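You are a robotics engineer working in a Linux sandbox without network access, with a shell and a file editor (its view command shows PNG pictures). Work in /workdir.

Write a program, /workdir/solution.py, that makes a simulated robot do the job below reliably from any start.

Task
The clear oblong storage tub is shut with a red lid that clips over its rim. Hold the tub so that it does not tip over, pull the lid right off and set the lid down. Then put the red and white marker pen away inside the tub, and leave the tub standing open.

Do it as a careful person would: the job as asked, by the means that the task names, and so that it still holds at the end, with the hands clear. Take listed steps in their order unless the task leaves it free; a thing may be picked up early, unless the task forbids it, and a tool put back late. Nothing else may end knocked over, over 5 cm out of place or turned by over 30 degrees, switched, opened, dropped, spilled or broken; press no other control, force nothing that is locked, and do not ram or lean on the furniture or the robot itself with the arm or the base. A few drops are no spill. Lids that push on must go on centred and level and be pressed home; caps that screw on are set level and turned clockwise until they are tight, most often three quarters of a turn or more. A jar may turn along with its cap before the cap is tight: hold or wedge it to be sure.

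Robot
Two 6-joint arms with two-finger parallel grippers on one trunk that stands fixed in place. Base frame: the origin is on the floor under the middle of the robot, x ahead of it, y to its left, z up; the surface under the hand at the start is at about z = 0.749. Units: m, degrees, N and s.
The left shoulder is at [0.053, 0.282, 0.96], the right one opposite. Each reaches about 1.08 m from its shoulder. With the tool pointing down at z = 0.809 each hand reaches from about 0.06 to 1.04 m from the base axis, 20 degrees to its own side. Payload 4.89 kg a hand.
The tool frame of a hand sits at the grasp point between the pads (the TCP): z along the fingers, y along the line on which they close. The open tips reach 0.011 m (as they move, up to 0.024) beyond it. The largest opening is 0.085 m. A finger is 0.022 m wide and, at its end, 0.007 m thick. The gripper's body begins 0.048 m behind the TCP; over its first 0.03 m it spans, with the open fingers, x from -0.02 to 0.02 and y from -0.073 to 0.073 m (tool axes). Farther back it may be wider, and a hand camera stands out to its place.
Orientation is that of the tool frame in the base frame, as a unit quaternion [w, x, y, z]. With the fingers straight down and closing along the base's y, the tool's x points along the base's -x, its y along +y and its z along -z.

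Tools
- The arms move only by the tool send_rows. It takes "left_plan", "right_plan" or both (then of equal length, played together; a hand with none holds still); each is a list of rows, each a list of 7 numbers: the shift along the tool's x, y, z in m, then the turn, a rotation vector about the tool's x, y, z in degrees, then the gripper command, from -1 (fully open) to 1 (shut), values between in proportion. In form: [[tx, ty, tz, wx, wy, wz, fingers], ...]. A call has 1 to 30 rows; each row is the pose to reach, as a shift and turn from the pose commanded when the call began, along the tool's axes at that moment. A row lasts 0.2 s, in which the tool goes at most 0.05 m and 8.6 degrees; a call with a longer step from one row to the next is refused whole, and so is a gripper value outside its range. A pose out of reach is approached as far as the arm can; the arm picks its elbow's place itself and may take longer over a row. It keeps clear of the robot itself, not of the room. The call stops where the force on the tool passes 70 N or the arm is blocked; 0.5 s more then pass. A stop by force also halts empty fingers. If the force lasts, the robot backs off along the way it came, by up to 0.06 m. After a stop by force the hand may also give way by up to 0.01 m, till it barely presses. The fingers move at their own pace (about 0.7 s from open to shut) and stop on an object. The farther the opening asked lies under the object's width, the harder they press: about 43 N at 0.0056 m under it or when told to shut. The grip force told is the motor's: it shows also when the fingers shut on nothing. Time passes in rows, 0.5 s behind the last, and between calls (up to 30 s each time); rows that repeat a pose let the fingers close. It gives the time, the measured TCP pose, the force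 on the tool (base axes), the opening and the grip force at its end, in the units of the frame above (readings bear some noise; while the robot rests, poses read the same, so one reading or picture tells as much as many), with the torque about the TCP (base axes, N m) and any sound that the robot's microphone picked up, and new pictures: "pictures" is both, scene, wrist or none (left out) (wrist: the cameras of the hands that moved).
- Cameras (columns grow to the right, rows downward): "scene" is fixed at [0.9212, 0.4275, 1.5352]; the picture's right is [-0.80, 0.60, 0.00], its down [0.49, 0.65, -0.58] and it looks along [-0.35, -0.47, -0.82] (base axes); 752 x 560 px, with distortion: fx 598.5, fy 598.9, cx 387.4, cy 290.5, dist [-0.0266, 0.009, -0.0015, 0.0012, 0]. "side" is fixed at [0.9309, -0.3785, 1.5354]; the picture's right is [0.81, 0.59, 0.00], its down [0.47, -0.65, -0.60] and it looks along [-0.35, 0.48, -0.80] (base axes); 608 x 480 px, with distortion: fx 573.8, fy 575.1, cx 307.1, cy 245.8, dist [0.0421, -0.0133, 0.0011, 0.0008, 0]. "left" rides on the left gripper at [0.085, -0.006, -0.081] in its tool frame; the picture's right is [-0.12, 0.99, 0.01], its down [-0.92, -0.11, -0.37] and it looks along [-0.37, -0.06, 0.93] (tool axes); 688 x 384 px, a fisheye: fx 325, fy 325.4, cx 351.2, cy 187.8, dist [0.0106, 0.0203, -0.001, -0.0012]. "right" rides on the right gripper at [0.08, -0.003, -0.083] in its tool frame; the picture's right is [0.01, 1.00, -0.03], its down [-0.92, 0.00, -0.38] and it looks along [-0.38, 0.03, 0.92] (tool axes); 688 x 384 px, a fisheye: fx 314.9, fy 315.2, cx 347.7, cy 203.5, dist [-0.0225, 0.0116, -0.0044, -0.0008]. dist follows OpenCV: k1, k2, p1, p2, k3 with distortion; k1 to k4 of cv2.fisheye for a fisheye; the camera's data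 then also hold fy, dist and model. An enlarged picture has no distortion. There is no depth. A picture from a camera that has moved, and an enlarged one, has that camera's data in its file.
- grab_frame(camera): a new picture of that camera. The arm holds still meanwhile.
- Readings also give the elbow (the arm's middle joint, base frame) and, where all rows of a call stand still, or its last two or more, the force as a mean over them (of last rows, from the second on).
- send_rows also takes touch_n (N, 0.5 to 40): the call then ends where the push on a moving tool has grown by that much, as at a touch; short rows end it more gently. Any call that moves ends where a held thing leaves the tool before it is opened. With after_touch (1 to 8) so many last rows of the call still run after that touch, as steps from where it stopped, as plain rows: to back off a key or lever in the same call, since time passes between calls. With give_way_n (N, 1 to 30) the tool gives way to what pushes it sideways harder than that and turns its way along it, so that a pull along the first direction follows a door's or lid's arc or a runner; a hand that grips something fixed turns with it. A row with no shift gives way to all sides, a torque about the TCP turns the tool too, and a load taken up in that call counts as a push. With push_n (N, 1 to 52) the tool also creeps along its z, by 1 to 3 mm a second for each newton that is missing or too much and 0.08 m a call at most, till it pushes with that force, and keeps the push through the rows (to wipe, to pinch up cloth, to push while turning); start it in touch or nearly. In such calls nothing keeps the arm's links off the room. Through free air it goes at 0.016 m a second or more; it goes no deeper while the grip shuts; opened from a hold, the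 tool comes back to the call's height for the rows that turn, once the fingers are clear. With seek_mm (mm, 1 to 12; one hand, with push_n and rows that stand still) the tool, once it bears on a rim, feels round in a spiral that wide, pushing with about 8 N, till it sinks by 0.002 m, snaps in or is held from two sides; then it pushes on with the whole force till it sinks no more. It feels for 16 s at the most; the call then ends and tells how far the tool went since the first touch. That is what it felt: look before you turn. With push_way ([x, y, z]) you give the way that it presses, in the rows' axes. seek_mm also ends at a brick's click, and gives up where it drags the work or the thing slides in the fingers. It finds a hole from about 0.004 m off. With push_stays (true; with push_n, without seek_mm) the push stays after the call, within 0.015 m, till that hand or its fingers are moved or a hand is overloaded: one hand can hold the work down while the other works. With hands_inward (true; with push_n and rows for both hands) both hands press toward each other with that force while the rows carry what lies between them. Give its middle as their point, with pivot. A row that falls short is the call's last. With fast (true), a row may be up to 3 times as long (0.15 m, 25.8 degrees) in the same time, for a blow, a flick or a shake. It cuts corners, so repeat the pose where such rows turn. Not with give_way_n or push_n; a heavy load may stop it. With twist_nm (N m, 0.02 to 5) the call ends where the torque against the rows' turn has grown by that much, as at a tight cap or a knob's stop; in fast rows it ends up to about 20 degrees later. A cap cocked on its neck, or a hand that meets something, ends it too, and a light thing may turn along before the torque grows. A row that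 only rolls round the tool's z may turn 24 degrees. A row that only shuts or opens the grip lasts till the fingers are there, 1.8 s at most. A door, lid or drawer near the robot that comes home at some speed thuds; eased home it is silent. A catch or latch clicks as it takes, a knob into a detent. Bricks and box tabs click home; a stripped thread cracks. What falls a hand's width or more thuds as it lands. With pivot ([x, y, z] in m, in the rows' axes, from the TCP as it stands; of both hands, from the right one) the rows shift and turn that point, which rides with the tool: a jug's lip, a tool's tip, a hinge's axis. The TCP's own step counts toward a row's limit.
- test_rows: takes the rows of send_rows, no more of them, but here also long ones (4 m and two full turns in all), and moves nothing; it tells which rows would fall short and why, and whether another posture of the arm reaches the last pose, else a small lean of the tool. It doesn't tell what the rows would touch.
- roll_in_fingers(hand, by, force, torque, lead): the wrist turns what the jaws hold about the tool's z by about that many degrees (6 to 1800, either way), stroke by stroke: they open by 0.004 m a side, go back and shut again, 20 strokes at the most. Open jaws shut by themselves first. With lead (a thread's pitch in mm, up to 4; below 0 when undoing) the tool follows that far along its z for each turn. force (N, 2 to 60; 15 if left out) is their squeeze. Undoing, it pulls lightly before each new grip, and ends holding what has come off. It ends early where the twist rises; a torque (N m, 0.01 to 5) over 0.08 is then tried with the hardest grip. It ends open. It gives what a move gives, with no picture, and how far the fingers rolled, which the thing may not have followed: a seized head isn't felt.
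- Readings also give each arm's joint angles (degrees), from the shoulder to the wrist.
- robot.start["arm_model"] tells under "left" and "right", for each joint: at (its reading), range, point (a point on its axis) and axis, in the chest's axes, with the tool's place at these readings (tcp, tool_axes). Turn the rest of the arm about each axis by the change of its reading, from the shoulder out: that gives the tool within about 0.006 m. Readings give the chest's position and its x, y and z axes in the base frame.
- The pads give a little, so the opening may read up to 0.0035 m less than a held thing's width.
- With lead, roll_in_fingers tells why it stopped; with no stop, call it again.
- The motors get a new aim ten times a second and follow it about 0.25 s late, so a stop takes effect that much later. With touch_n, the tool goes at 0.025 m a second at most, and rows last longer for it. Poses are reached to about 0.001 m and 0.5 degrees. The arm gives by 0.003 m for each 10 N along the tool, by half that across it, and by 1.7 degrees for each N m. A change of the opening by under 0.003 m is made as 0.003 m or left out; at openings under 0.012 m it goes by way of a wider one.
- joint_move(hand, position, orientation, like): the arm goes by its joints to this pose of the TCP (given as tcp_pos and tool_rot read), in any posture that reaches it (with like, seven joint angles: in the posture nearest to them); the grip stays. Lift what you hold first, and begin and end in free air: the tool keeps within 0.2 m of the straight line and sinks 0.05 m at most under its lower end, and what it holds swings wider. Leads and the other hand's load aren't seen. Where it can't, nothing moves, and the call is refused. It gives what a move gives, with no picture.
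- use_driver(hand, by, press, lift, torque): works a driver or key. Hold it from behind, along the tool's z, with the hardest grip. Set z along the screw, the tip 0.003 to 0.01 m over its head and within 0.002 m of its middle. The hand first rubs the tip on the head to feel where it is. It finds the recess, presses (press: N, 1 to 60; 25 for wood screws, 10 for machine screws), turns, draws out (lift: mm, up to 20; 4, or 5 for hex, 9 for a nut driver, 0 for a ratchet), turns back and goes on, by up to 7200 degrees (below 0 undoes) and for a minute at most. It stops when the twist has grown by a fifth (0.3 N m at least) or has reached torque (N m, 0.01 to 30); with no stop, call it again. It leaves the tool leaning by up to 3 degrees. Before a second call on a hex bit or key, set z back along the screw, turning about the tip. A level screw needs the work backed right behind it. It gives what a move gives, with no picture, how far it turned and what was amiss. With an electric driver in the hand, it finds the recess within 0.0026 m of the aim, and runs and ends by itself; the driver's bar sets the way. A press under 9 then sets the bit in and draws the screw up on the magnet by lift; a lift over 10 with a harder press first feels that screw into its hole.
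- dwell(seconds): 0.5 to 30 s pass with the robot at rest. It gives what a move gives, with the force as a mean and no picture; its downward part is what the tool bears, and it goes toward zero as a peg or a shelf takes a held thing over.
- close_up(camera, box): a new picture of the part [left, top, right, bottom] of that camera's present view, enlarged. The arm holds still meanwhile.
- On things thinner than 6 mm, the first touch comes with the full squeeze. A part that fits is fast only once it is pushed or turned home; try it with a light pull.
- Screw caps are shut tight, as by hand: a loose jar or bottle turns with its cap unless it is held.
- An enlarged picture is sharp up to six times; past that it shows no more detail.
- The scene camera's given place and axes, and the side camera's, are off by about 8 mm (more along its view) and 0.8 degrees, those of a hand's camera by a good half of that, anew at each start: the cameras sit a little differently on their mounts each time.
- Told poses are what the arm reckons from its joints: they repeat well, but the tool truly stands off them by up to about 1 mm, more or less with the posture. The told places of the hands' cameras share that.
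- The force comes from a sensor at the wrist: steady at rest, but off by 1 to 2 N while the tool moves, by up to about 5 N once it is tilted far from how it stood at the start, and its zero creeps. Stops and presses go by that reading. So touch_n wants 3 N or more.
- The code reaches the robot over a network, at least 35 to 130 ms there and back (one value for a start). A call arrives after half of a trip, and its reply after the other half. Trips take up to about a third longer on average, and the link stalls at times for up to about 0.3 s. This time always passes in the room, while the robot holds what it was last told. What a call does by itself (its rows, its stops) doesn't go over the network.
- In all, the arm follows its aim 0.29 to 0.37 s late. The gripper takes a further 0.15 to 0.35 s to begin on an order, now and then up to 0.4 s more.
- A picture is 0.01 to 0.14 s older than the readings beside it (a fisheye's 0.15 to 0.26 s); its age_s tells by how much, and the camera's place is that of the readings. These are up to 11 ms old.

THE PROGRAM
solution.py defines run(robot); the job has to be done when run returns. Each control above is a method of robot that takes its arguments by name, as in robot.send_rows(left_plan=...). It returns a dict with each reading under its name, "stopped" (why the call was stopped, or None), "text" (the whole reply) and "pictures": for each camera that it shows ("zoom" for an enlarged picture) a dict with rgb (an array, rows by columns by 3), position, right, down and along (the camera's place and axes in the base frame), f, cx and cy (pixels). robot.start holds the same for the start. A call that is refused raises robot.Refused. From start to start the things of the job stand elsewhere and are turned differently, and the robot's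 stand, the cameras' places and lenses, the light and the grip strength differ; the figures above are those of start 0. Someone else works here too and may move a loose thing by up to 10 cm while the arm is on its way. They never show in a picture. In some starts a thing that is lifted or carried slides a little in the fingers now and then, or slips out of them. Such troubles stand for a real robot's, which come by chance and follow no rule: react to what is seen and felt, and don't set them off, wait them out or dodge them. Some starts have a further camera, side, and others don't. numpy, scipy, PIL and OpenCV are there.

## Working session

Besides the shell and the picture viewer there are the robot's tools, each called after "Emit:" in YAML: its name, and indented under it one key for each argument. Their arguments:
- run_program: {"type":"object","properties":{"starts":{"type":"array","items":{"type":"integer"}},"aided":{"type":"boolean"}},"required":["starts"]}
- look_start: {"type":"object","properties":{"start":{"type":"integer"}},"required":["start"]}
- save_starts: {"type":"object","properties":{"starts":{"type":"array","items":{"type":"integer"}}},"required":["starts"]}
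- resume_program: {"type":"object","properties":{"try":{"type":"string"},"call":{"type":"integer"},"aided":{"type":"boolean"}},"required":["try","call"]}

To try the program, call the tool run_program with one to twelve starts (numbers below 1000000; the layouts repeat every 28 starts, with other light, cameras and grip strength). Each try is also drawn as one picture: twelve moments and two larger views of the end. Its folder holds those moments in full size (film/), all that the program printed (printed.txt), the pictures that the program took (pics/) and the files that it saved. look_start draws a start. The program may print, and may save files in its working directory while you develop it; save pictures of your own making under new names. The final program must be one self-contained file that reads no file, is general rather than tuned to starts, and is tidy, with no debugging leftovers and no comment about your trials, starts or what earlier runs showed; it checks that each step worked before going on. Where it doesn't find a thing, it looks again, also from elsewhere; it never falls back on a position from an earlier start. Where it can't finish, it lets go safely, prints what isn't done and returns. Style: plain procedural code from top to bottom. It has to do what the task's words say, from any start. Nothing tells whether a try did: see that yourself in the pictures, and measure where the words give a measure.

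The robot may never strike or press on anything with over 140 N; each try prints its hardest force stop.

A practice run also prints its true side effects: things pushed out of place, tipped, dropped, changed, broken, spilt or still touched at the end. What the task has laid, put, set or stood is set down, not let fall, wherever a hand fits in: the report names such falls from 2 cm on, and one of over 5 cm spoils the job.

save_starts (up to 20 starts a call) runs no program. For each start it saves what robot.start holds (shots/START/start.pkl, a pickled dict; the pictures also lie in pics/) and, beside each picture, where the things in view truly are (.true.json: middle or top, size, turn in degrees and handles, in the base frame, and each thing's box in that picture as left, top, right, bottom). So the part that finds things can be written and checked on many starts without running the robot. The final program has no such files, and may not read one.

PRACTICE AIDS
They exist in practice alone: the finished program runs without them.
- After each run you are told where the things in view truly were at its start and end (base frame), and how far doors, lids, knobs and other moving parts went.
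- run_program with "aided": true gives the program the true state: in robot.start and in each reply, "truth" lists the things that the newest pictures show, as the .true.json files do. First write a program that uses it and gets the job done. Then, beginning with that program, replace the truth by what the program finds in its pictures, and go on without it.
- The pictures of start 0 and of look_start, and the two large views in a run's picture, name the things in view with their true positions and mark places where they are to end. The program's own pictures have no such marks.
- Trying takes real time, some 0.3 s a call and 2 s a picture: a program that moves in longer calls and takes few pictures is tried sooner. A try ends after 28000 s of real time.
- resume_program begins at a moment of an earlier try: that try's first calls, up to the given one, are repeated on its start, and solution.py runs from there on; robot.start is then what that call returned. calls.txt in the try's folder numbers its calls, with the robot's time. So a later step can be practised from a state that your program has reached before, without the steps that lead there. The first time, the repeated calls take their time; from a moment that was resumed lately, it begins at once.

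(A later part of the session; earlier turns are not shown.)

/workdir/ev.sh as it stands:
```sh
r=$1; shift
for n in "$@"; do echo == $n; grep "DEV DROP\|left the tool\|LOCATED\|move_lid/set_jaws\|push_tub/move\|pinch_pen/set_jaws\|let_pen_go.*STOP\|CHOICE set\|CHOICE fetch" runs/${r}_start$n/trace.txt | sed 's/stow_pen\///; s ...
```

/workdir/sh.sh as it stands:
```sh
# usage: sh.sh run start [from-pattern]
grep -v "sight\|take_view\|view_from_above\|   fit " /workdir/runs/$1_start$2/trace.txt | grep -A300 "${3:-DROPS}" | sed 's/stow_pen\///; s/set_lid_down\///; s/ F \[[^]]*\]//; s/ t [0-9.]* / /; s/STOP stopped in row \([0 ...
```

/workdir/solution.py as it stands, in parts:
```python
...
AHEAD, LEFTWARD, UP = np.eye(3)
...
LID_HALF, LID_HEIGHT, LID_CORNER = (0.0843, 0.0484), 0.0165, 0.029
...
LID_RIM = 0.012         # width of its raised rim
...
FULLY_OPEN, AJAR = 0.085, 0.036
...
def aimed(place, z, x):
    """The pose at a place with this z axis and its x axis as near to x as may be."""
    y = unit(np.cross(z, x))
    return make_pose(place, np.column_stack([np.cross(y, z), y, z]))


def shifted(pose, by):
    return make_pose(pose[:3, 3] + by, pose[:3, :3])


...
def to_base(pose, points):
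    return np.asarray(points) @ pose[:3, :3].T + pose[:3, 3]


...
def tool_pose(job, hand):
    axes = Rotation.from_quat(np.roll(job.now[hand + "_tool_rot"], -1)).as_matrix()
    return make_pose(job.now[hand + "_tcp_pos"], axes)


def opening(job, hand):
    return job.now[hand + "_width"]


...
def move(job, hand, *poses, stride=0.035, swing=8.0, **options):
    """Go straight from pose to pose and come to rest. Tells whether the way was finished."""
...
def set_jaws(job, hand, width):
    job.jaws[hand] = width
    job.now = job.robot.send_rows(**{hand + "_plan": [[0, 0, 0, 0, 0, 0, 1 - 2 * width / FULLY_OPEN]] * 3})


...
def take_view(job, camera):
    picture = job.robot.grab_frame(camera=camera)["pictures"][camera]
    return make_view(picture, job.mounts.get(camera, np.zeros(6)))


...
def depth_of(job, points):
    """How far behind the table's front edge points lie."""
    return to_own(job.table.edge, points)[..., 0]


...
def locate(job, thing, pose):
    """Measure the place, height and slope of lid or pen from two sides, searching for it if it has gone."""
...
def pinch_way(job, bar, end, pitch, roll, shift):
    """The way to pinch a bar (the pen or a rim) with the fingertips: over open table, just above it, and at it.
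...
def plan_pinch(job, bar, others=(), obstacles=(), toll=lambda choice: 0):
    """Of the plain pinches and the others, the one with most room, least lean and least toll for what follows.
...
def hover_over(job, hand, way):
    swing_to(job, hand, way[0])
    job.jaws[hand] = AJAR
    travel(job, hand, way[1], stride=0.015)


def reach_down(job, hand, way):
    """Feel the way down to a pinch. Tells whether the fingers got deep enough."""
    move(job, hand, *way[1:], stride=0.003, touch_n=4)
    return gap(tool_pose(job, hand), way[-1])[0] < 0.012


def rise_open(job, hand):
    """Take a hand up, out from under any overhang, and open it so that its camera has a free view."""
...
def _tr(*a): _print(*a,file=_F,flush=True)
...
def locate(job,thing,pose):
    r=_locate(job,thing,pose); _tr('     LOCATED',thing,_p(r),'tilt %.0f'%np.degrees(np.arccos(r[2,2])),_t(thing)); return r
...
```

```bash
cd /workdir && sh ev.sh 063 133 3 11 12; grep -h "^H " runs/063_*/trace.txt; grep -h -A3 "check_lid" runs/063_*/trace.txt | cut -c1-170
```

```text
== 133
     CHOICE set the lid down [0.4, 0.1, -75.0] room 0.023 0.6s
36 lay_lid/move r [0.6798, 0.0666, 0.9283] w 0.0 STOP DEV DROP 
     lid [0.708, 0.088, 0.76] -54.0 tilt 5 z [0.743, 0.777]
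60 settle_lid/move_lid/set_jaws l [0.6729, 0.0639, 0.7887] w 0.012  
     CHOICE set the lid down [0.34, 0.1, -90.0] room 0.023 0.3s
61 settle_lid/move_lid/move l [0.6239, -0.0277, 0.8354] w 0.0 STOP stopped in row 13 (left hand): the held thing le
62 settle_lid/move_lid/set_jaws l [0.6236, -0.0278, 0.8355] w 0.036  
     lid [0.717, -0.047, 0.762] -95.0 tilt 3 z [0.748, 0.775]
75 settle_lid/settle_lid/move_lid/set_jaws l [0.675, -0.0433, 0.7904] w 0.012  
     CHOICE set the lid down [0.34, 0.1, -90.0] room 0.023 0.2s
78 settle_lid/settle_lid/move_lid/set_jaws l [0.6096, -0.0554, 0.7901] w 0.036  
     lid [0.643, -0.085, 0.762] -131.0 tilt 3 z [0.748, 0.775]
     pen [0.743, -0.159, 0.757] -146.0 tilt 0 z [0.748, 0.766]
102 pinch_pen/set_jaws l [0.7208, -0.1688, 0.7769] w 0.0192  
     CHOICE fetch the pen [0.12, 90.0] room 0.016 0.4s
103 bring_pen_nearer/move l [0.6931, -0.1452, 0.8119] w 0.0 STOP stopped in row 6 (left hand): the held thing left 
     pen [0.734, -0.173, 0.758] -154.0 tilt 90 z [0.748, 0.769]
121 pinch_pen/set_jaws l [0.7327, -0.1691, 0.7748] w 0.0168  
126 put_pen_in/let_pen_go/move l [0.852, 0.1837, 0.7856] w 0.0168 TOUCH 22
     pen [0.848, 0.18, 0.762] -55.0 tilt 90 z [0.752, 0.773]
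== 3
     CHOICE set the lid down [0.2, 0.12, -60.0] room 0.024 1.1s
36 lay_lid/move r [0.681, 0.0771, 0.9246] w 0.0 STOP DEV DROP 
     lid [0.706, 0.091, 0.771] -57.0 tilt 3 z [0.757, 0.784]
59 settle_lid/move_lid/set_jaws l [0.67, 0.0699, 0.8007] w 0.012  
     CHOICE set the lid down [0.62, 0.11, -15.0] room 0.012 0.6s
60 settle_lid/move_lid/move l [0.6693, 0.0698, 0.8355] w 0.0 STOP stopped in row 3 (left hand): the held thing left
61 settle_lid/move_lid/set_jaws l [0.6693, 0.0698, 0.8356] w 0.036  
     lid [0.713, 0.094, 0.771] -57.0 tilt 3 z [0.757, 0.784]
     pen [0.529, -0.155, 0.766] -80.0 tilt 0 z [0.757, 0.775]
85 pinch_pen/set_jaws l [0.5307, -0.1553, 0.7816] w 0.0164  
91 put_pen_in/let_pen_go/move l [0.8193, 0.2156, 0.7955] w 0.0164 TOUCH 20
     pen [0.82, 0.216, 0.77] 133.0 tilt 0 z [0.761, 0.779]
== 11
     CHOICE set the lid down [0.5, 0.19, -90.0] room 0.027 1.7s
35 lay_lid/move r [0.6341, -0.0262, 0.9193] w 0.0 STOP DEV DROP 
     lid [0.662, -0.009, 0.77] -78.0 tilt 6 z [0.752, 0.788]
58 settle_lid/move_lid/set_jaws l [0.619, -0.0184, 0.7998] w 0.0  
     CHOICE set the lid down [0.48, 0.14, 15.0] room 0.022 0.2s
61 settle_lid/move_lid/set_jaws l [0.5083, -0.2978, 0.7925] w 0.036  
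     lid [0.66, -0.008, 0.77] -77.0 tilt 6 z [0.752, 0.788]
     pen [0.584, -0.1, 0.766] 72.0 tilt 0 z [0.757, 0.775]
98 pinch_pen/set_jaws l [0.5821, -0.1005, 0.7812] w 0.0163  
103 put_pen_in/let_pen_go/move l [0.8311, 0.1189, 0.7946] w 0.0163 TOUCH 20
     pen [0.832, 0.12, 0.77] 120.0 tilt 0 z [0.761, 0.779]
== 12
     CHOICE set the lid down [0.54, 0.19, -90.0] room 0.016 1.8s
36 lay_lid/move r [0.7211, 0.0771, 0.9182] w 0.0 STOP DEV DROP 
     lid [0.74, 0.161, 0.771] -7.0 tilt 7 z [0.751, 0.792]
60 settle_lid/move_lid/set_jaws l [0.7343, 0.1197, 0.8021] w 0.012  
     CHOICE set the lid down [0.58, 0.12, 0.0] room 0.026 0.2s
61 settle_lid/move_lid/move l [0.7338, 0.1203, 0.8115] w 0.0 STOP stopped in row 1 (left hand): the held thing left
62 settle_lid/move_lid/set_jaws l [0.7339, 0.1204, 0.8118] w 0.036  
     lid [0.735, 0.179, 0.77] -2.0 tilt 10 z [0.745, 0.795]
     pen [0.597, -0.089, 0.769] -130.0 tilt 0 z [0.76, 0.778]
86 pinch_pen/set_jaws l [0.5988, -0.0895, 0.7843] w 0.0164  
91 put_pen_in/let_pen_go/move l [0.8621, 0.2266, 0.7983] w 0.0164 TOUCH 20
     pen [0.861, 0.225, 0.773] -50.0 tilt 0 z [0.764, 0.782]
H [0.056021678868678745]
H [0.022839617441716874]
H [0.04488090310817503]
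H [0.03267233347056013]
118 check_lid/look/take_view scene
     sight lid 0.81 [ 0.6615 -0.0069  0.7628] yaw 99.3 pitch 0.0 | true [0.66, -0.008, 0.77] -77.0 tilt 6 z [0.752, 0.788]
--
106 check_lid/look/take_view scene
     sight lid 0.75 [0.7382 0.1842 0.7655] yaw 4.4 pitch 0.0 | true [0.735, 0.179, 0.77] -2.0 tilt 10 z [0.745, 0.795]
--
141 check_lid/look/take_view scene
     sight lid 0.82 [ 0.6495 -0.0933  0.7539] yaw 49.0 pitch 0.0 | true [0.643, -0.085, 0.762] -131.0 tilt 3 z [0.748, 0.775]
--
106 check_lid/look/take_view scene
     sight lid 0.93 [0.7035 0.0787 0.7629] yaw 118.9 pitch 0.0 | true [0.713, 0.094, 0.771] -57.0 tilt 3 z [0.757, 0.784]
```

```bash
cd /workdir && for s in 133 3 11 12; do echo == $s; grep -m1 -A9 "LOCATED lid" runs/063_start$s/trace.txt | sed 's/set_lid_down.settle_lid.//' | cut -c1-210; done; echo; grep -m1 -A9 "LOCATED lid" runs/062_start1/trace.txt | sed 's/set_lid_down.settle_lid.//' | cut -c1-210;  ls runs/063_start3/pics runs/063_start12/film
```

```text
== 133
     LOCATED lid [0.7084 0.0882 0.752 ] yaw 125.8 pitch -5.1 tilt 5 | true [0.708, 0.088, 0.76] -54.0 tilt 5 z [0.743, 0.777]
     CHOICE reach down to a loose thing ['left', 1.0, 0.0, 0.0, 0.0] room 0.020 0.0s
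56 move_lid/hover_over/swing_to l t 112.5 [0.7284, 0.0152, 0.9008] F [-0.3, 0.3, 0.2] w 0.0852  
58 move_lid/hover_over/travel/move l t 116.2 [0.6735, 0.0649, 0.8108] F [-0.1, -0.6, 0.0] w 0.036  
59 move_lid/reach_down/move l t 119.3 [0.6729, 0.064, 0.7866] F [-0.7, -0.1, 0.7] w 0.036 STOP stopped in row 12 (left hand): the force on the tool changed by as much as was asked; the commanded pose now lies o
60 move_lid/set_jaws l t 121.2 [0.6729, 0.0639, 0.7887] F [-1.5, 0.3, 4.5] w 0.012  
     CHOICE set the lid down [0.34, 0.1, -90.0] room 0.023 0.3s
61 move_lid/move l t 124.5 [0.6239, -0.0277, 0.8354] F [-0.3, -0.4, -0.8] w 0.0 STOP stopped in row 13 (left hand): the held thing left the tool; the commanded pose is now the measured one ['stopped in row 13 (
62 move_lid/set_jaws l t 126.4 [0.6236, -0.0278, 0.8355] F [-0.2, 0.1, 0.0] w 0.036  
63 move_lid/rise_open/move l t 128.9 [0.6605, -0.0602, 0.8975] F [-0.4, 0.0, -0.6] w 0.036  
== 3
     LOCATED lid [0.7058 0.0922 0.7618] yaw 123.0 pitch -3.2 tilt 3 | true [0.706, 0.091, 0.771] -57.0 tilt 3 z [0.757, 0.784]
     CHOICE reach down to a loose thing ['left', 1.0, 0.0, 0.0, 0.0] room 0.020 0.0s
55 move_lid/hover_over/swing_to l t 110.2 [0.6981, 0.0455, 0.9114] F [-0.1, 0.3, -1.3] w 0.0852  
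57 move_lid/hover_over/travel/move l t 113.9 [0.6703, 0.0699, 0.8215] F [0.2, -0.3, -0.5] w 0.0364  
58 move_lid/reach_down/move l t 116.8 [0.6696, 0.0697, 0.7984] F [0.2, 0.2, 0.8] w 0.0364 STOP stopped in row 12 (left hand): the force on the tool changed by as much as was asked; the commanded pose now lies o
59 move_lid/set_jaws l t 118.8 [0.67, 0.0699, 0.8007] F [0.4, 0.4, 3.4] w 0.012  
     CHOICE set the lid down [0.62, 0.11, -15.0] room 0.012 0.6s
60 move_lid/move l t 120.6 [0.6693, 0.0698, 0.8355] F [0.2, 0.4, -1.0] w 0.0 STOP stopped in row 3 (left hand): the held thing left the tool; the commanded pose is now the measured one ['stopped in row 3 (left 
61 move_lid/set_jaws l t 122.5 [0.6693, 0.0698, 0.8356] F [0.1, 0.7, -0.9] w 0.036  
62 move_lid/rise_open/move l t 125.0 [0.6977, 0.0449, 0.9066] F [1.4, 1.3, -0.8] w 0.036  
== 11
     LOCATED lid [ 0.6611 -0.0095  0.7624] yaw 102.2 pitch -4.3 tilt 6 | true [0.662, -0.009, 0.77] -78.0 tilt 6 z [0.752, 0.788]
     CHOICE reach down to a loose thing ['left', 1.0, 0.0, 0.0, 0.0] room 0.020 0.0s
54 move_lid/hover_over/swing_to l t 112.8 [0.6691, -0.0702, 0.9094] F [0.4, 0.1, 0.6] w 0.0853  
56 move_lid/hover_over/travel/move l t 116.6 [0.6189, -0.0181, 0.8191] F [0.2, 0.0, 0.2] w 0.0364  
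57 move_lid/reach_down/move l t 119.7 [0.619, -0.0177, 0.7963] F [-0.3, 0.4, 1.7] w 0.0364 STOP stopped in row 12 (left hand): the force on the tool changed by as much as was asked; the commanded pose now lies 
58 move_lid/set_jaws l t 121.7 [0.619, -0.0184, 0.7998] F [0.0, 0.2, 7.9] w 0.0  
     CHOICE set the lid down [0.48, 0.14, 15.0] room 0.022 0.2s
59 move_lid/move l t 128.0 [0.5082, -0.2967, 0.8433] F [0.3, 0.1, -0.2] w 0.0  
60 move_lid/move l t 132.6 [0.5083, -0.2978, 0.7925] F [0.0, 0.3, 0.3] w 0.0  
61 move_lid/set_jaws l t 134.6 [0.5083, -0.2978, 0.7925] F [0.0, 0.2, 0.1] w 0.036  
== 12
     LOCATED lid [0.7405 0.1615 0.7633] yaw 173.8 pitch -5.7 tilt 7 | true [0.74, 0.161, 0.771] -7.0 tilt 7 z [0.751, 0.792]
     CHOICE reach down to a loose thing ['left', 1.0, 0.0, 0.0, 0.0] room 0.020 0.0s
56 move_lid/hover_over/swing_to l t 116.5 [0.7737, 0.0853, 0.9151] F [0.1, 0.4, 0.5] w 0.0852  
58 move_lid/hover_over/travel/move l t 120.2 [0.7347, 0.1208, 0.825] F [0.2, -0.1, 0.6] w 0.0364  
59 move_lid/reach_down/move l t 123.3 [0.7343, 0.1202, 0.8009] F [0.2, 0.3, 1.7] w 0.0364 STOP stopped in row 13 (left hand): the force on the tool changed by as much as was asked; the commanded pose now lies o
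60 move_lid/set_jaws l t 125.3 [0.7343, 0.1197, 0.8021] F [0.1, -0.8, 3.2] w 0.012  
     CHOICE set the lid down [0.58, 0.12, 0.0] room 0.026 0.2s
61 move_lid/move l t 126.2 [0.7338, 0.1203, 0.8115] F [0.3, 0.0, 0.0] w 0.0 STOP stopped in row 1 (left hand): the held thing left the tool; the commanded pose is now the measured one ['stopped in row 1 (left h
62 move_lid/set_jaws l t 128.2 [0.7339, 0.1204, 0.8118] F [0.5, -0.1, 0.0] w 0.036  
63 move_lid/rise_open/move l t 131.0 [0.7728, 0.0852, 0.9092] F [-0.3, 0.0, 0.0] w 0.036  

     LOCATED lid [ 0.681  -0.1488  0.7629] yaw 93.8 pitch -2.3 tilt 7 | true [0.682, -0.149, 0.774] -86.0 tilt 8 z [0.755, 0.792]
     CHOICE reach down to a loose thing ['left', 1.0, 0.0, 0.0, 0.0] room 0.020 0.0s
56 move_lid/hover_over/swing_to l t 118.5 [0.6451, -0.1552, 0.9173] F [-0.6, 0.1, -0.4] w 0.0852  
58 move_lid/hover_over/travel/move l t 122.1 [0.6409, -0.1506, 0.8271] F [0.1, 0.0, 0.5] w 0.0364  
59 move_lid/reach_down/move l t 125.2 [0.6411, -0.1515, 0.8039] F [-0.3, 0.4, 1.7] w 0.0368 STOP stopped in row 13 (left hand): the force on the tool changed by as much as was asked; the commanded pose now lies
60 move_lid/set_jaws l t 127.2 [0.6412, -0.1519, 0.807] F [-0.4, 0.1, 6.1] w 0.0124  
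     CHOICE set the lid down [0.5, 0.12, 0.0] room 0.026 0.1s
61 move_lid/move l t 132.2 [0.506, -0.3204, 0.8491] F [-0.2, 0.0, 0.3] w 0.0124  
62 move_lid/move l t 136.5 [0.5053, -0.3219, 0.8026] F [-0.3, -0.2, 0.3] w 0.012 STOP stopped in row 18 (left hand): the force on the tool changed by as much as was asked; the commanded pose now lies on the row
63 move_lid/set_jaws l t 138.2 [0.5054, -0.3218, 0.8027] F [-0.2, -0.2, 0.4] w 0.036  
runs/063_start12/film:
00_0s.png
01_7s.png
02_26s.png
03_46s.png
04_65s.png
05_78s.png
06_92s.png
07_116s.png
08_139s.png
09_163s.png
10_202s.png
11_215s.png

runs/063_start3/pics:
000_left.json
000_left.png
000_right.json
000_right.png
000_scene.json
000_scene.png
000_side.json
000_side.png
001_scene.json
001_scene.png
002_scene.json
002_scene.png
008_left.json
008_left.png
012_left.json
012_left.png
015_left.json
015_left.png
021_left.json
021_left.png
023_left.json
023_left.png
026_left.json
026_left.png
031_right.json
031_right.png
044_scene.json
044_scene.png
045_side.json
045_side.png
058_right.json
058_right.png
069_left.json
069_left.png
072_left.json
072_left.png
088_left.json
088_left.png
092_left.json
092_left.png
096_left.json
096_left.png
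099_left.json
099_left.png
103_left.json
103_left.png
108_left.json
108_left.png
110_left.json
110_left.png
116_left.json
116_left.png
126_left.json
126_left.png
129_left.json
129_left.png
132_left.json
132_left.png
136_scene.json
136_scene.png
```

```bash
cd /workdir && cat > hook_rim.py <<'E'


def _try(job,width,roll,press):
    hand=job.holder
    side=1 if depth_of(job,to_base(job.lid,[0,.04,0]))<depth_of(job,job.lid[:3,3]) else -1
    to_rim=[0, side * (LID_HALF[1] - LID_RIM / 2), LID_HEIGHT - 0.002]
    rim = aimed(to_base(job.lid, to_rim), UP, job.lid[:3, 0])
    hand, end, pitch, _, _ = plan_pinch(job, rim)
    way = pinch_way(job, rim, end, pitch, -roll*side*end, 0)
    inward=float(way[-1][:3,2]@job.lid[:3,1]*-side)
    hover_over(job, hand, way)
    reach_down(job, hand, way); z0=tool_pose(job,hand)[2,3]-rim[2,3]
    if press: move(job,hand,shifted(tool_pose(job,hand),-press*UP))
    set_jaws(job, hand, width); job.now=job.robot.dwell(seconds=0.5)
    grip=tool_pose(job,hand); w0=opening(job,hand); f0=job.now[hand+'_finger_force']; fz=job.now[hand+'_force'][2]
    up=shifted(grip,0.03*UP); a=0.06*job.table.edge[:3,1]
    ok=move(job,hand,up,shifted(up,a),up,shifted(up,a),up,stride=0.016); st=job.now['stopped']; w1=opening(job,hand)
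    view=take_view(job,hand); tr=dict(_TR['lid'])
    _tr('RESULT width',width,'roll',roll,'in %.2f'%inward,'press',press,'| touch %.4f shut %.4f'%(z0,grip[2,3]-rim[2,3]),'w',w0,w1,'f',f0,'fz',fz,'| lid up %.3f'%(tr['centre'][2]-job.tub[2,3]),'tilt',tr['tilt'],(st or '')[:18])
    move(job,hand,grip,stride=0.004,touch_n=4); set_jaws(job,hand,AJAR); rise_open(job,hand)
    if not ok or w1<0.008: job.lid=locate(job,'lid',job.lid)
def stow_pen(job):
    job.lid=locate(job,'lid',job.lid)
    for v in [(0,0,0),(0.0115,0,0),(0,0,0.002),(0,12,0),(0.0115,12,0),(0,25,0),(0,0,0),(0.0115,0,0),(0,12,0),(0,25,0)]:
        _try(job,*v)
def check_lid(job): pass
E
cat src/*.py hook_rim.py > solution.py
```

```text
(no output)
```

Emit:
run_program:
  starts: [3,13,0]
  aided: true

```text
start 3: the program ran to its end; ended at 409 s after 200 calls; force stops 0; side effects: none; picture: runs/064_start3/film.png
truly, at the start (base frame, m): trimmings tub middle [0.817, 0.216, 0.787], turned -47.0 degrees; marker pen middle [0.529, -0.155, 0.766], turned -80.0 degrees; small spray bottle trigger middle [0.805, -0.169, 0.937], turned to -0.0 degrees (shut 0.0, open 20.0); hand vacuum power button middle [0.55, -0.4, 0.909], slid to -0.0 (shut 0.0, open 0.002); lid middle [0.817, 0.216, 0.816], turned -47.0 degrees; small spray bottle middle [0.82, -0.196, 0.869], turned -62.0 degrees; hand vacuum middle [0.62, -0.36, 0.833], turned -150.0 degrees; box lid middle [0.867, -0.059, 0.851], turned -140.0 degrees; gift box middle [0.867, -0.059, 0.804], turned -140.0 degrees
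truly, at the end (base frame, m): trimmings tub middle [0.817, 0.217, 0.787], turned -47.0 degrees; marker pen middle [0.529, -0.155, 0.766], turned -80.0 degrees; hand vacuum power button middle [0.55, -0.4, 0.909], slid to -0.0 (shut 0.0, open 0.002); lid middle [0.768, 0.02, 0.771], turned -95.0 degrees; box lid middle [0.884, -0.06, 0.851], turned -140.0 degrees; small spray bottle trigger middle [0.805, -0.169, 0.937], turned to -0.0 degrees (shut 0.0, open 20.0); gift box middle [0.885, -0.061, 0.804], turned -140.0 degrees; hand vacuum middle [0.62, -0.36, 0.833], turned -150.0 degrees; gold sequin jar cap middle [1.029, 0.018, 0.83], turned -131.0 degrees; gold sequin jar middle [1.029, 0.018, 0.795], turned -131.0 degrees; small spray bottle middle [0.82, -0.196, 0.869], turned -62.0 degrees
truly, parts that move: small spray bottle trigger turns from 0 (shut) to 20 (open) degrees: -0 at the start, -0 to -0 on the way, -0 at the end; hand vacuum power button slides from 0 (shut) to 2 (open) mm: -0 at the start, -0 to -0 on the way, -0 at the end; top pedestal drawer slides from 0 (shut) to 455 (open) mm: 0 at the start, 0 to 0 on the way, 0 at the end
The lid lies on the table, and the pen is inside the open tub.

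start 13: the program ran to its end; ended at 459 s after 228 calls; force stops 0; side effects: none; picture: runs/064_start13/film.png
truly, at the start (base frame, m): trimmings tub middle [0.856, 0.107, 0.779], turned -45.0 degrees; marker pen middle [0.71, -0.228, 0.758], turned 72.0 degrees; small spray bottle trigger middle [0.787, -0.295, 0.929], turned to -0.0 degrees (shut 0.0, open 20.0); hand vacuum power button middle [0.576, -0.585, 0.901], slid to -0.0 (shut 0.0, open 0.002); small spray bottle middle [0.812, -0.312, 0.862], turned -35.0 degrees; hand vacuum middle [0.609, -0.511, 0.825], turned -114.0 degrees
truly, at the end (base frame, m): 
truly, parts that move: small spray bottle trigger turns from 0 (shut) to 20 (open) degrees: -0 at the start, -0 to -0 on the way, -0 at the end; hand vacuum power button slides from 0 (shut) to 2 (open) mm: -0 at the start, -0 to -0 on the way, -0 at the end; ink pad lid turns from 0 (shut) to 178 (open) degrees: -0 at the start, -0 to -0 on the way, -0 at the end; kitchen scale tare button slides from 0 (shut) to 2 (open) mm: -0 at the start, -0 to -0 on the way, -0 at the end; top pedestal drawer slides from 0 (shut) to 455 (open) mm: 0 at the start, 0 to 0 on the way, 0 at the end
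The lid lies on the table, and the pen is inside the open tub.

start 0: the program ran to its end; ended at 404 s after 206 calls; force stops 0; side effects: none; picture: runs/064_start0/film.png
truly, at the start (base frame, m): trimmings tub middle [0.837, 0.156, 0.779], turned -57.0 degrees; marker pen middle [0.714, -0.175, 0.758], turned 31.0 degrees; small spray bottle trigger middle [0.765, -0.249, 0.929], turned to -0.0 degrees (shut 0.0, open 20.0); small spray bottle middle [0.789, -0.268, 0.861], turned -39.0 degrees; box lid middle [0.877, -0.144, 0.838], turned -152.0 degrees; gift box middle [0.877, -0.144, 0.794], turned -152.0 degrees; lid middle [0.837, 0.156, 0.808], turned -57.0 degrees; hand vacuum power button middle [0.529, -0.51, 0.901], slid to -0.0 (shut 0.0, open 0.002); hand vacuum middle [0.568, -0.439, 0.825], turned -119.0 degrees; kitchen scale tare button middle [0.731, -0.457, 0.768], slid to -0.0 (shut 0.0, open 0.002); gold sequin jar cap middle [1.007, -0.076, 0.822], turned -118.0 degrees; sequin dish middle [0.947, -0.358, 0.772], turned -163.0 degrees; kitchen scale middle [0.832, -0.477, 0.758], turned -133.0 degrees; light green pom-pom middle [0.999, -0.239, 0.762], turned -155.0 degrees
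truly, at the end (base frame, m): trimmings tub middle [0.838, 0.156, 0.779], turned -57.0 degrees; marker pen middle [0.714, -0.175, 0.758], turned 31.0 degrees; hand vacuum power button middle [0.529, -0.51, 0.901], slid to -0.0 (shut 0.0, open 0.002); small spray bottle trigger middle [0.765, -0.249, 0.929], turned to -0.0 degrees (shut 0.0, open 20.0); lid middle [0.615, -0.113, 0.763], turned -105.0 degrees; hand vacuum middle [0.568, -0.439, 0.825], turned -119.0 degrees; box lid middle [0.877, -0.144, 0.838], turned -152.0 degrees; small spray bottle middle [0.789, -0.268, 0.861], turned -39.0 degrees; gift box middle [0.877, -0.144, 0.794], turned -152.0 degrees; gold sequin jar cap middle [1.007, -0.076, 0.822], turned -118.0 degrees
truly, parts that move: small spray bottle trigger turns from 0 (shut) to 20 (open) degrees: -0 at the start, -0 to -0 on the way, -0 at the end; hand vacuum power button slides from 0 (shut) to 2 (open) mm: -0 at the start, -0 to -0 on the way, -0 at the end; kitchen scale tare button slides from 0 (shut) to 2 (open) mm: -0 at the start, -0 to -0 on the way, -0 at the end; top pedestal drawer slides from 0 (shut) to 455 (open) mm: 0 at the start, 0 to 0 on the way, 0 at the end
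The lid lies on the table, and the pen is inside the open tub.
```

```bash
cd /workdir && for s in 3 13 0; do echo == $s; grep -h RESULT runs/064_start$s/trace.txt; done
```

```text
== 3
RESULT width 0 roll 0 in 0.00 press 0 | touch 0.0222 shut 0.0234 w 0.012 0.012 f 36.4 fz 3.2 | lid up 0.041 tilt 3 
RESULT width 0.0115 roll 0 in 0.00 press 0 | touch 0.0222 shut 0.0228 w 0.012 0.012 f 2.6 fz 1.7 | lid up 0.042 tilt 3 
RESULT width 0 roll 0 in 0.00 press 0.002 | touch 0.0223 shut 0.0247 w 0.0 0.0 f 29.1 fz 9.1 | lid up 0.014 tilt 3 
RESULT width 0 roll 12 in 0.20 press 0 | touch 0.0188 shut 0.0214 w 0.0128 0.0128 f 37.3 fz 4.7 | lid up 0.040 tilt 3 
RESULT width 0.0115 roll 12 in 0.20 press 0 | touch 0.0185 shut 0.0204 w 0.0124 0.0124 f 2.0 fz 2.2 | lid up 0.043 tilt 4 
RESULT width 0 roll 25 in 0.42 press 0 | touch 0.0216 shut 0.0221 w 0.0 0.0 f 27.5 fz 1.3 | lid up 0.014 tilt 3 stopped in row 3 (
RESULT width 0 roll 0 in 0.00 press 0 | touch 0.0212 shut 0.0245 w 0.0 0.0 f 28.4 fz 6.4 | lid up 0.014 tilt 3 
RESULT width 0.0115 roll 0 in -0.04 press 0 | touch 0.0232 shut 0.0245 w 0.0116 0.0116 f 0.7 fz 1.8 | lid up 0.014 tilt 3 
RESULT width 0 roll 12 in 0.16 press 0 | touch 0.0194 shut 0.0224 w 0.0128 0.0128 f 36.7 fz 4.3 | lid up 0.041 tilt 3 
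RESULT width 0 roll 25 in 0.38 press 0 | touch 0.0223 shut 0.0238 w 0.0 0.0 f 29.8 fz 2.8 | lid up 0.014 tilt 3 
== 13
RESULT width 0 roll 0 in -0.01 press 0 | touch 0.0154 shut 0.0166 w 0.0027 0.0027 f 39.8 fz 3.2 | lid up 0.035 tilt 180 
RESULT width 0.0115 roll 0 in -0.02 press 0 | touch 0.0154 shut 0.0166 w 0.012 0.012 f 0.0 fz 4.2 | lid up 0.008 tilt 180 
RESULT width 0 roll 0 in -0.02 press 0.002 | touch 0.0155 shut 0.0165 w 0.0027 0.0027 f 39.0 fz 7.9 | lid up 0.030 tilt 180 
RESULT width 0 roll 12 in 0.21 press 0 | touch 0.0189 shut 0.0191 w 0.0032 0.0 f 39.8 fz 1.4 | lid up 0.008 tilt 180 stopped in row 5 (
RESULT width 0.0115 roll 12 in 0.20 press 0 | touch 0.0184 shut 0.0184 w 0.0112 0.0112 f 0.1 fz 0.7 | lid up 0.008 tilt 180 
RESULT width 0 roll 25 in 0.41 press 0 | touch 0.0208 shut 0.0209 w 0.0027 0.0027 f 39.0 fz 1.0 | lid up 0.053 tilt 160 
RESULT width 0 roll 0 in -0.02 press 0 | touch 0.0152 shut 0.0166 w 0.0027 0.0 f 39.1 fz 3.2 | lid up 0.008 tilt 180 stopped in row 5 (
RESULT width 0.0115 roll 0 in 0.01 press 0 | touch 0.0145 shut 0.0158 w 0.0112 0.0112 f 0.0 fz 2.4 | lid up 0.008 tilt 180 
RESULT width 0 roll 12 in 0.22 press 0 | touch 0.0184 shut 0.0184 w 0.0027 0.0027 f 39.1 fz 0.1 | lid up 0.047 tilt 168 
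RESULT width 0 roll 25 in 0.42 press 0 | touch 0.0216 shut 0.0216 w 0.0 0.0 f 32.6 fz 0.2 | lid up 0.008 tilt 180 
== 0
RESULT width 0 roll 0 in -0.29 press 0 | touch 0.0445 shut 0.0456 w 0.0121 0.0 f 43.0 fz 3.5 | lid up 0.014 tilt 3 stopped in row 6 (
RESULT width 0.0115 roll 0 in -0.03 press 0 | touch 0.0240 shut 0.0252 w 0.0121 0.0121 f 3.2 fz 2.8 | lid up 0.042 tilt 3 
RESULT width 0 roll 0 in -0.03 press 0.002 | touch 0.0241 shut 0.0250 w 0.0121 0.0 f 42.8 fz 7.1 | lid up 0.014 tilt 3 stopped in row 5 (
RESULT width 0 roll 12 in 0.18 press 0 | touch 0.0193 shut 0.0221 w 0.0125 0.0121 f 43.4 fz 5.7 | lid up 0.044 tilt 7 
RESULT width 0.0115 roll 12 in 0.18 press 0 | touch 0.0192 shut 0.0216 w 0.0125 0.0125 f 4.5 fz 5.8 | lid up 0.041 tilt 4 
RESULT width 0 roll 25 in 0.40 press 0 | touch 0.0215 shut 0.0217 w 0.0 0.0 f 33.7 fz 1.3 | lid up 0.014 tilt 3 
RESULT width 0 roll 0 in -0.02 press 0 | touch 0.0241 shut 0.0255 w 0.0121 0.0 f 42.5 fz 4.0 | lid up 0.014 tilt 3 stopped in row 5 (
RESULT width 0.0115 roll 0 in -0.01 press 0 | touch 0.0227 shut 0.0250 w 0.0121 0.0121 f 0.0 fz 3.8 | lid up 0.014 tilt 3 
RESULT width 0 roll 12 in 0.20 press 0 | touch 0.0188 shut 0.0213 w 0.0125 0.0125 f 42.5 fz 4.3 | lid up 0.042 tilt 4 
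RESULT width 0 roll 25 in 0.41 press 0 | touch 0.0206 shut 0.0208 w 0.0 0.0 f 32.8 fz 0.9 | lid up 0.014 tilt 3 
```

```bash
cd /workdir && sh sh.sh 064 13 "clamp_lid" | head -22; python - <<'E'
s=open('hook_rim.py').read()
s=s.replace('LID_HEIGHT - 0.002','LID_HEIGHT - 0.005').replace('[(0,0,0),(0.0115,0,0),(0,0,0.002),(0,12,0),(0.0115,12,0),(0,25,0),(0,0,0),(0.0115,0,0),(0,12,0),(0,25,0)]','[(0,10,0),(0,15,0),(0,20,0),(0,5,0)]*3').replace('a=0.06*job.table.edge[:3,1]','a=-0.03*job.table.edge[:3,0]').replace("up,shifted(up,a),up,shifted(up,a),up,","up,*[shifted(up,a),up]*4,")
open('hook_rim.py','w').write(s)
E
cat src/*.py hook_rim.py > solution.py
```

```text
30 pull_lid_off/clamp_lid/move r [0.8106, 0.0697, 0.8186] w 0.0355  
31 pull_lid_off/clamp_lid/move r [0.8169, 0.074, 0.8127] w 0.0267 TOUCH 12
32 pull_lid_off/clamp_lid/move r [0.8134, 0.0712, 0.8166] w 0.0267  
33 pull_lid_off/clamp_lid/set_jaws r [0.8134, 0.0712, 0.8167] w 0.0205  
34 pull_lid_off/move r [0.8254, 0.0816, 0.8754] w 0.0205  ['heard: pop']
     CHOICE set the lid down [0.42, 0.11, -60.0] room 0.023 0.4s
39 lay_lid/move r [0.5779, -0.1709, 0.8142] w 0.0205  
40 lay_lid/move r [0.5426, -0.2067, 0.8126] w 0.0 STOP stopped in row 4 (right hand): the held thing left the tool; the commanded pose is now the measured one ['stop
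41 withdraw_opener/unclamp/move r [0.5534, -0.2091, 0.8274] w 0.036  
42 withdraw_opener/unclamp/travel/move r [0.5147, -0.1999, 0.8281] w 0.036  
43 withdraw_opener/move r [0.5144, -0.2002, 0.9303] w 0.036  
44 withdraw_opener/set_jaws r [0.5143, -0.2001, 0.9303] w 0.0853  
45 withdraw_opener/look_down/swing_to r [0.4165, -0.1093, 1.0486] w 0.0853  
48 withdraw_opener/rest/swing_to r [0.3896, -0.4202, 1.1002] w 0.0853  
50 release_tub/slide_tub/travel/move l [0.8214, 0.1429, 0.7716] w 0.0775  
51 release_tub/leave_tub/set_jaws l [0.8209, 0.1422, 0.7717] w 0.0853  
52 release_tub/leave_tub/travel/move l [0.7677, 0.1956, 0.77] w 0.0853  
53 release_tub/leave_tub/travel/move l [0.7537, 0.2095, 0.9307] w 0.0853  
     LOCATED lid [ 0.6322 -0.2118  0.7496] yaw 81.4 pitch 3.0 tilt 3 | true [0.632, -0.207, 0.758] -100.0 tilt 180 z [0.749, 0.766]
     LOCATED lid [ 0.6326 -0.2075  0.7503] yaw 80.2 pitch -0.5 tilt 1 | true [0.632, -0.207, 0.758] -100.0 tilt 180 z [0.749, 0.766]
     CHOICE reach down to a loose thing ['left', 1.0, 0.0, 0.0, 0.0] room 0.020 0.0s
66 hover_over/swing_to l [0.5951, -0.205, 0.8994] w 0.0853  
```

Emit:
run_program:
  starts: [3,9,0]
  aided: true

```text
start 3: the program ran to its end; ended at 416 s after 199 calls; force stops 0; side effects: none; picture: runs/065_start3/film.png
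truly, at the start (base frame, m): trimmings tub middle [0.817, 0.216, 0.787], turned -47.0 degrees; marker pen middle [0.529, -0.155, 0.766], turned -80.0 degrees; small spray bottle trigger middle [0.805, -0.169, 0.937], turned to -0.0 degrees (shut 0.0, open 20.0); hand vacuum power button middle [0.55, -0.4, 0.909], slid to -0.0 (shut 0.0, open 0.002); lid middle [0.817, 0.216, 0.816], turned -47.0 degrees; small spray bottle middle [0.82, -0.196, 0.869], turned -62.0 degrees; hand vacuum middle [0.62, -0.36, 0.833], turned -150.0 degrees; box lid middle [0.867, -0.059, 0.851], turned -140.0 degrees; gift box middle [0.867, -0.059, 0.804], turned -140.0 degrees
truly, at the end (base frame, m): trimmings tub middle [0.817, 0.216, 0.787], turned -47.0 degrees; marker pen middle [0.529, -0.155, 0.766], turned -80.0 degrees; lid middle [0.712, 0.015, 0.771], turned -87.0 degrees; box lid middle [0.867, -0.059, 0.851], turned -140.0 degrees; small spray bottle trigger middle [0.805, -0.169, 0.937], turned to -0.0 degrees (shut 0.0, open 20.0); gift box middle [0.867, -0.059, 0.804], turned -140.0 degrees; hand vacuum power button middle [0.55, -0.4, 0.909], slid to -0.0 (shut 0.0, open 0.002); small spray bottle middle [0.82, -0.196, 0.869], turned -62.0 degrees; hand vacuum middle [0.62, -0.36, 0.833], turned -150.0 degrees; gold sequin jar cap middle [1.029, 0.018, 0.83], turned -131.0 degrees; gold sequin jar middle [1.029, 0.018, 0.795], turned -131.0 degrees; light green pom-pom middle [1.015, -0.121, 0.77], turned -115.0 degrees; light green pom-pom middle [1.013, -0.132, 0.77], turned -115.0 degrees; dark green pom-pom middle [1.028, -0.122, 0.779], turned -115.0 degrees; light green pom-pom middle [1.017, -0.142, 0.77], turned -115.0 degrees; white pom-pom middle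 [1.028, -0.122, 0.77], turned -115.0 degrees
truly, parts that move: small spray bottle trigger turns from 0 (shut) to 20 (open) degrees: -0 at the start, -0 to -0 on the way, -0 at the end; hand vacuum power button slides from 0 (shut) to 2 (open) mm: -0 at the start, -0 to -0 on the way, -0 at the end; top pedestal drawer slides from 0 (shut) to 455 (open) mm: 0 at the start, 0 to 0 on the way, 0 at the end
The lid lies on the table, and the pen is inside the open tub.

start 9: the program ran to its end; ended at 425 s after 201 calls; force stops 0; side effects: none; picture: runs/065_start9/film.png
truly, at the start (base frame, m): trimmings tub middle [0.572, 0.601, 0.771], turned -3.0 degrees; marker pen middle [0.584, 0.317, 0.75], turned -7.0 degrees; lid middle [0.572, 0.601, 0.8], turned -3.0 degrees; hand vacuum power button middle [0.729, -0.086, 0.893], slid to -0.0 (shut 0.0, open 0.002); small spray bottle trigger middle [0.73, 0.269, 0.921], turned to -0.0 degrees (shut 0.0, open 20.0); hand vacuum middle [0.709, -0.009, 0.817], turned -76.0 degrees; small spray bottle middle [0.755, 0.252, 0.853], turned -33.0 degrees
truly, at the end (base frame, m): trimmings tub middle [0.572, 0.602, 0.771], turned -3.0 degrees; marker pen middle [0.584, 0.317, 0.75], turned -7.0 degrees; lid middle [0.562, 0.044, 0.754], turned -8.0 degrees; hand vacuum middle [0.709, -0.009, 0.817], turned -76.0 degrees; small spray bottle trigger middle [0.73, 0.269, 0.921], turned to -0.0 degrees (shut 0.0, open 20.0); small spray bottle middle [0.755, 0.252, 0.853], turned -33.0 degrees; packing card middle [0.872, -0.152, 0.741], turned -96.0 degrees
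truly, parts that move: hand vacuum power button slides from 0 (shut) to 2 (open) mm: -0 at the start, -0 to -0 on the way, -0 at the end; small spray bottle trigger turns from 0 (shut) to 20 (open) degrees: -0 at the start, -0 to -0 on the way, -0 at the end; kitchen scale tare button slides from 0 (shut) to 2 (open) mm: -0 at the start, -0 to -0 on the way, -0 at the end; ink pad lid turns from 0 (shut) to 178 (open) degrees: -0 at the start, -0 to -0 on the way, -0 at the end; top pedestal drawer slides from 0 (shut) to 455 (open) mm: 0 at the start, 0 to 0 on the way, 0 at the end
The lid lies on the table, and the pen is inside the open tub.

start 0: the program ran to its end; ended at 451 s after 223 calls; force stops 0; side effects: none; picture: runs/065_start0/film.png
truly, at the start (base frame, m): trimmings tub middle [0.837, 0.156, 0.779], turned -57.0 degrees; marker pen middle [0.714, -0.175, 0.758], turned 31.0 degrees; small spray bottle trigger middle [0.765, -0.249, 0.929], turned to -0.0 degrees (shut 0.0, open 20.0); small spray bottle middle [0.789, -0.268, 0.861], turned -39.0 degrees; box lid middle [0.877, -0.144, 0.838], turned -152.0 degrees; gift box middle [0.877, -0.144, 0.794], turned -152.0 degrees; lid middle [0.837, 0.156, 0.808], turned -57.0 degrees; hand vacuum power button middle [0.529, -0.51, 0.901], slid to -0.0 (shut 0.0, open 0.002); hand vacuum middle [0.568, -0.439, 0.825], turned -119.0 degrees; kitchen scale tare button middle [0.731, -0.457, 0.768], slid to -0.0 (shut 0.0, open 0.002); gold sequin jar cap middle [1.007, -0.076, 0.822], turned -118.0 degrees; sequin dish middle [0.947, -0.358, 0.772], turned -163.0 degrees; kitchen scale middle [0.832, -0.477, 0.758], turned -133.0 degrees; light green pom-pom middle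 [0.999, -0.239, 0.762], turned -155.0 degrees
truly, at the end (base frame, m): trimmings tub middle [0.838, 0.157, 0.779], turned -57.0 degrees; marker pen middle [0.714, -0.175, 0.758], turned 31.0 degrees; lid middle [0.579, -0.091, 0.763], turned -99.0 degrees; small spray bottle trigger middle [0.765, -0.249, 0.929], turned to -0.0 degrees (shut 0.0, open 20.0); hand vacuum power button middle [0.529, -0.51, 0.901], slid to -0.0 (shut 0.0, open 0.002); small spray bottle middle [0.789, -0.268, 0.861], turned -39.0 degrees; box lid middle [0.877, -0.144, 0.838], turned -152.0 degrees; gift box middle [0.877, -0.144, 0.794], turned -152.0 degrees; hand vacuum middle [0.568, -0.439, 0.825], turned -119.0 degrees; kitchen scale tare button middle [0.731, -0.457, 0.768], slid to -0.0 (shut 0.0, open 0.002); gold sequin jar cap middle [1.007, -0.076, 0.822], turned -118.0 degrees; gold sequin jar middle [1.007, -0.076, 0.787], turned -118.0 degrees
truly, parts that move: small spray bottle trigger turns from 0 (shut) to 20 (open) degrees: -0 at the start, -0 to -0 on the way, -0 at the end; hand vacuum power button slides from 0 (shut) to 2 (open) mm: -0 at the start, -0 to -0 on the way, -0 at the end; kitchen scale tare button slides from 0 (shut) to 2 (open) mm: -0 at the start, -0 to -0 on the way, -0 at the end; top pedestal drawer slides from 0 (shut) to 455 (open) mm: 0 at the start, 0 to 0 on the way, 0 at the end
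The lid lies on the table, and the pen is inside the open tub.
```

```bash
cd /workdir && for s in 3 9 0; do echo == $s; grep -h RESULT runs/065_start$s/trace.txt; done
```

```text
== 3
RESULT width 0 roll 10 in 0.18 press 0 | touch 0.0215 shut 0.0246 w 0.0124 0.0124 f 36.3 fz 4.7 | lid up 0.041 tilt 4 
RESULT width 0 roll 15 in 0.27 press 0 | touch 0.0193 shut 0.0227 w 0.0128 0.0128 f 37.0 fz 6.7 | lid up 0.041 tilt 4 
RESULT width 0 roll 20 in 0.35 press 0 | touch 0.0207 shut 0.0216 w 0.0132 0.0132 f 36.7 fz 2.0 | lid up 0.044 tilt 5 
RESULT width 0 roll 5 in 0.09 press 0 | touch 0.0233 shut 0.0255 w 0.012 0.012 f 36.7 fz 3.8 | lid up 0.041 tilt 4 
RESULT width 0 roll 10 in 0.18 press 0 | touch 0.0212 shut 0.0243 w 0.0124 0.0124 f 36.7 fz 6.1 | lid up 0.041 tilt 3 
RESULT width 0 roll 15 in 0.27 press 0 | touch 0.0195 shut 0.0227 w 0.0128 0.0128 f 36.6 fz 4.4 | lid up 0.042 tilt 5 
RESULT width 0 roll 20 in 0.35 press 0 | touch 0.0209 shut 0.0215 w 0.0132 0.0132 f 36.4 fz 2.1 | lid up 0.043 tilt 4 
RESULT width 0 roll 5 in 0.09 press 0 | touch 0.0232 shut 0.0257 w 0.012 0.012 f 37.0 fz 3.6 | lid up 0.041 tilt 3 
RESULT width 0 roll 10 in 0.18 press 0 | touch 0.0211 shut 0.0244 w 0.0124 0.0124 f 36.9 fz 5.6 | lid up 0.041 tilt 4 
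RESULT width 0 roll 15 in 0.27 press 0 | touch 0.0193 shut 0.0228 w 0.0128 0.0128 f 36.6 fz 6.0 | lid up 0.041 tilt 4 
RESULT width 0 roll 20 in 0.35 press 0 | touch 0.0198 shut 0.0215 w 0.0132 0.0132 f 36.8 fz 1.1 | lid up 0.043 tilt 4 
RESULT width 0 roll 5 in 0.09 press 0 | touch 0.0229 shut 0.0251 w 0.012 0.012 f 36.8 fz 4.6 | lid up 0.041 tilt 3 
== 9
RESULT width 0 roll 10 in 0.16 press 0 | touch 0.0205 shut 0.0232 w 0.0125 0.0125 f 33.9 fz 9.6 | lid up 0.040 tilt 5 
RESULT width 0 roll 15 in 0.24 press 0 | touch 0.0208 shut 0.0227 w 0.0129 0.0129 f 33.8 fz 3.9 | lid up 0.041 tilt 4 
RESULT width 0 roll 20 in 0.33 press 0 | touch 0.0210 shut 0.0213 w 0.0137 0.0137 f 33.8 fz 0.6 | lid up 0.044 tilt 4 
RESULT width 0 roll 5 in 0.07 press 0 | touch 0.0227 shut 0.0251 w 0.0121 0.0121 f 33.6 fz 5.0 | lid up 0.041 tilt 4 
RESULT width 0 roll 10 in 0.16 press 0 | touch 0.0207 shut 0.0237 w 0.0125 0.0125 f 33.9 fz 6.1 | lid up 0.041 tilt 4 
RESULT width 0 roll 15 in 0.24 press 0 | touch 0.0199 shut 0.0226 w 0.0129 0.0129 f 33.7 fz 5.8 | lid up 0.042 tilt 4 
RESULT width 0 roll 20 in 0.33 press 0 | touch 0.0213 shut 0.0213 w 0.0133 0.0133 f 33.7 fz 0.0 | lid up 0.044 tilt 4 
RESULT width 0 roll 5 in 0.07 press 0 | touch 0.0226 shut 0.0248 w 0.0121 0.0121 f 33.8 fz 5.8 | lid up 0.041 tilt 4 
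RESULT width 0 roll 10 in 0.16 press 0 | touch 0.0206 shut 0.0229 w 0.0125 0.0125 f 33.7 fz 9.4 | lid up 0.040 tilt 5 
RESULT width 0 roll 15 in 0.24 press 0 | touch 0.0208 shut 0.0224 w 0.0129 0.0129 f 34.0 fz 4.0 | lid up 0.042 tilt 4 
RESULT width 0 roll 20 in 0.33 press 0 | touch 0.0217 shut 0.0218 w 0.0129 0.0129 f 33.7 fz -0.1 | lid up 0.044 tilt 5 
RESULT width 0 roll 5 in 0.07 press 0 | touch 0.0224 shut 0.0246 w 0.0121 0.0121 f 34.1 fz 5.5 | lid up 0.041 tilt 4 
== 0
RESULT width 0 roll 10 in -0.14 press 0 | touch 0.0440 shut 0.0468 w 0.0125 0.0 f 42.4 fz 5.3 | lid up 0.014 tilt 3 stopped in row 6 (
RESULT width 0 roll 15 in -0.14 press 0 | touch 0.0402 shut 0.0440 w 0.0125 0.0125 f 43.2 fz 8.0 | lid up 0.041 tilt 5 
RESULT width 0 roll 20 in -0.05 press 0 | touch 0.0382 shut 0.0420 w 0.0129 0.0129 f 42.9 fz 9.0 | lid up 0.042 tilt 7 
RESULT width 0 roll 5 in -0.31 press 0 | touch 0.0440 shut 0.0465 w 0.0121 0.0 f 42.7 fz 4.8 | lid up 0.014 tilt 3 stopped in row 5 (
RESULT width 0 roll 10 in -0.31 press 0 | touch 0.0526 shut 0.0531 w 0.0 0.0 f 34.3 fz 4.4 | lid up 0.014 tilt 3 
RESULT width 0 roll 15 in 0.24 press 0 | touch 0.0202 shut 0.0227 w 0.0125 0.0125 f 43.0 fz 5.5 | lid up 0.043 tilt 8 
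RESULT width 0 roll 20 in 0.32 press 0 | touch 0.0204 shut 0.0212 w 0.0129 0.0125 f 42.5 fz 2.4 | lid up 0.047 tilt 11 
RESULT width 0 roll 5 in 0.07 press 0 | touch 0.0235 shut 0.0280 w 0.0 0.0 f 30.3 fz 8.6 | lid up 0.014 tilt 3 
RESULT width 0 roll 10 in 0.16 press 0 | touch 0.0230 shut 0.0253 w 0.0121 0.0121 f 42.4 fz 3.7 | lid up 0.043 tilt 6 
RESULT width 0 roll 15 in 0.24 press 0 | touch 0.0209 shut 0.0240 w 0.0125 0.0125 f 42.9 fz 9.8 | lid up 0.040 tilt 6 
RESULT width 0 roll 20 in 0.32 press 0 | touch 0.0208 shut 0.0228 w 0.0129 0.0129 f 43.0 fz 4.5 | lid up 0.043 tilt 6 
RESULT width 0 roll 5 in 0.07 press 0 | touch 0.0250 shut 0.0271 w 0.0121 0.0121 f 42.9 fz 4.2 | lid up 0.042 tilt 4 
```

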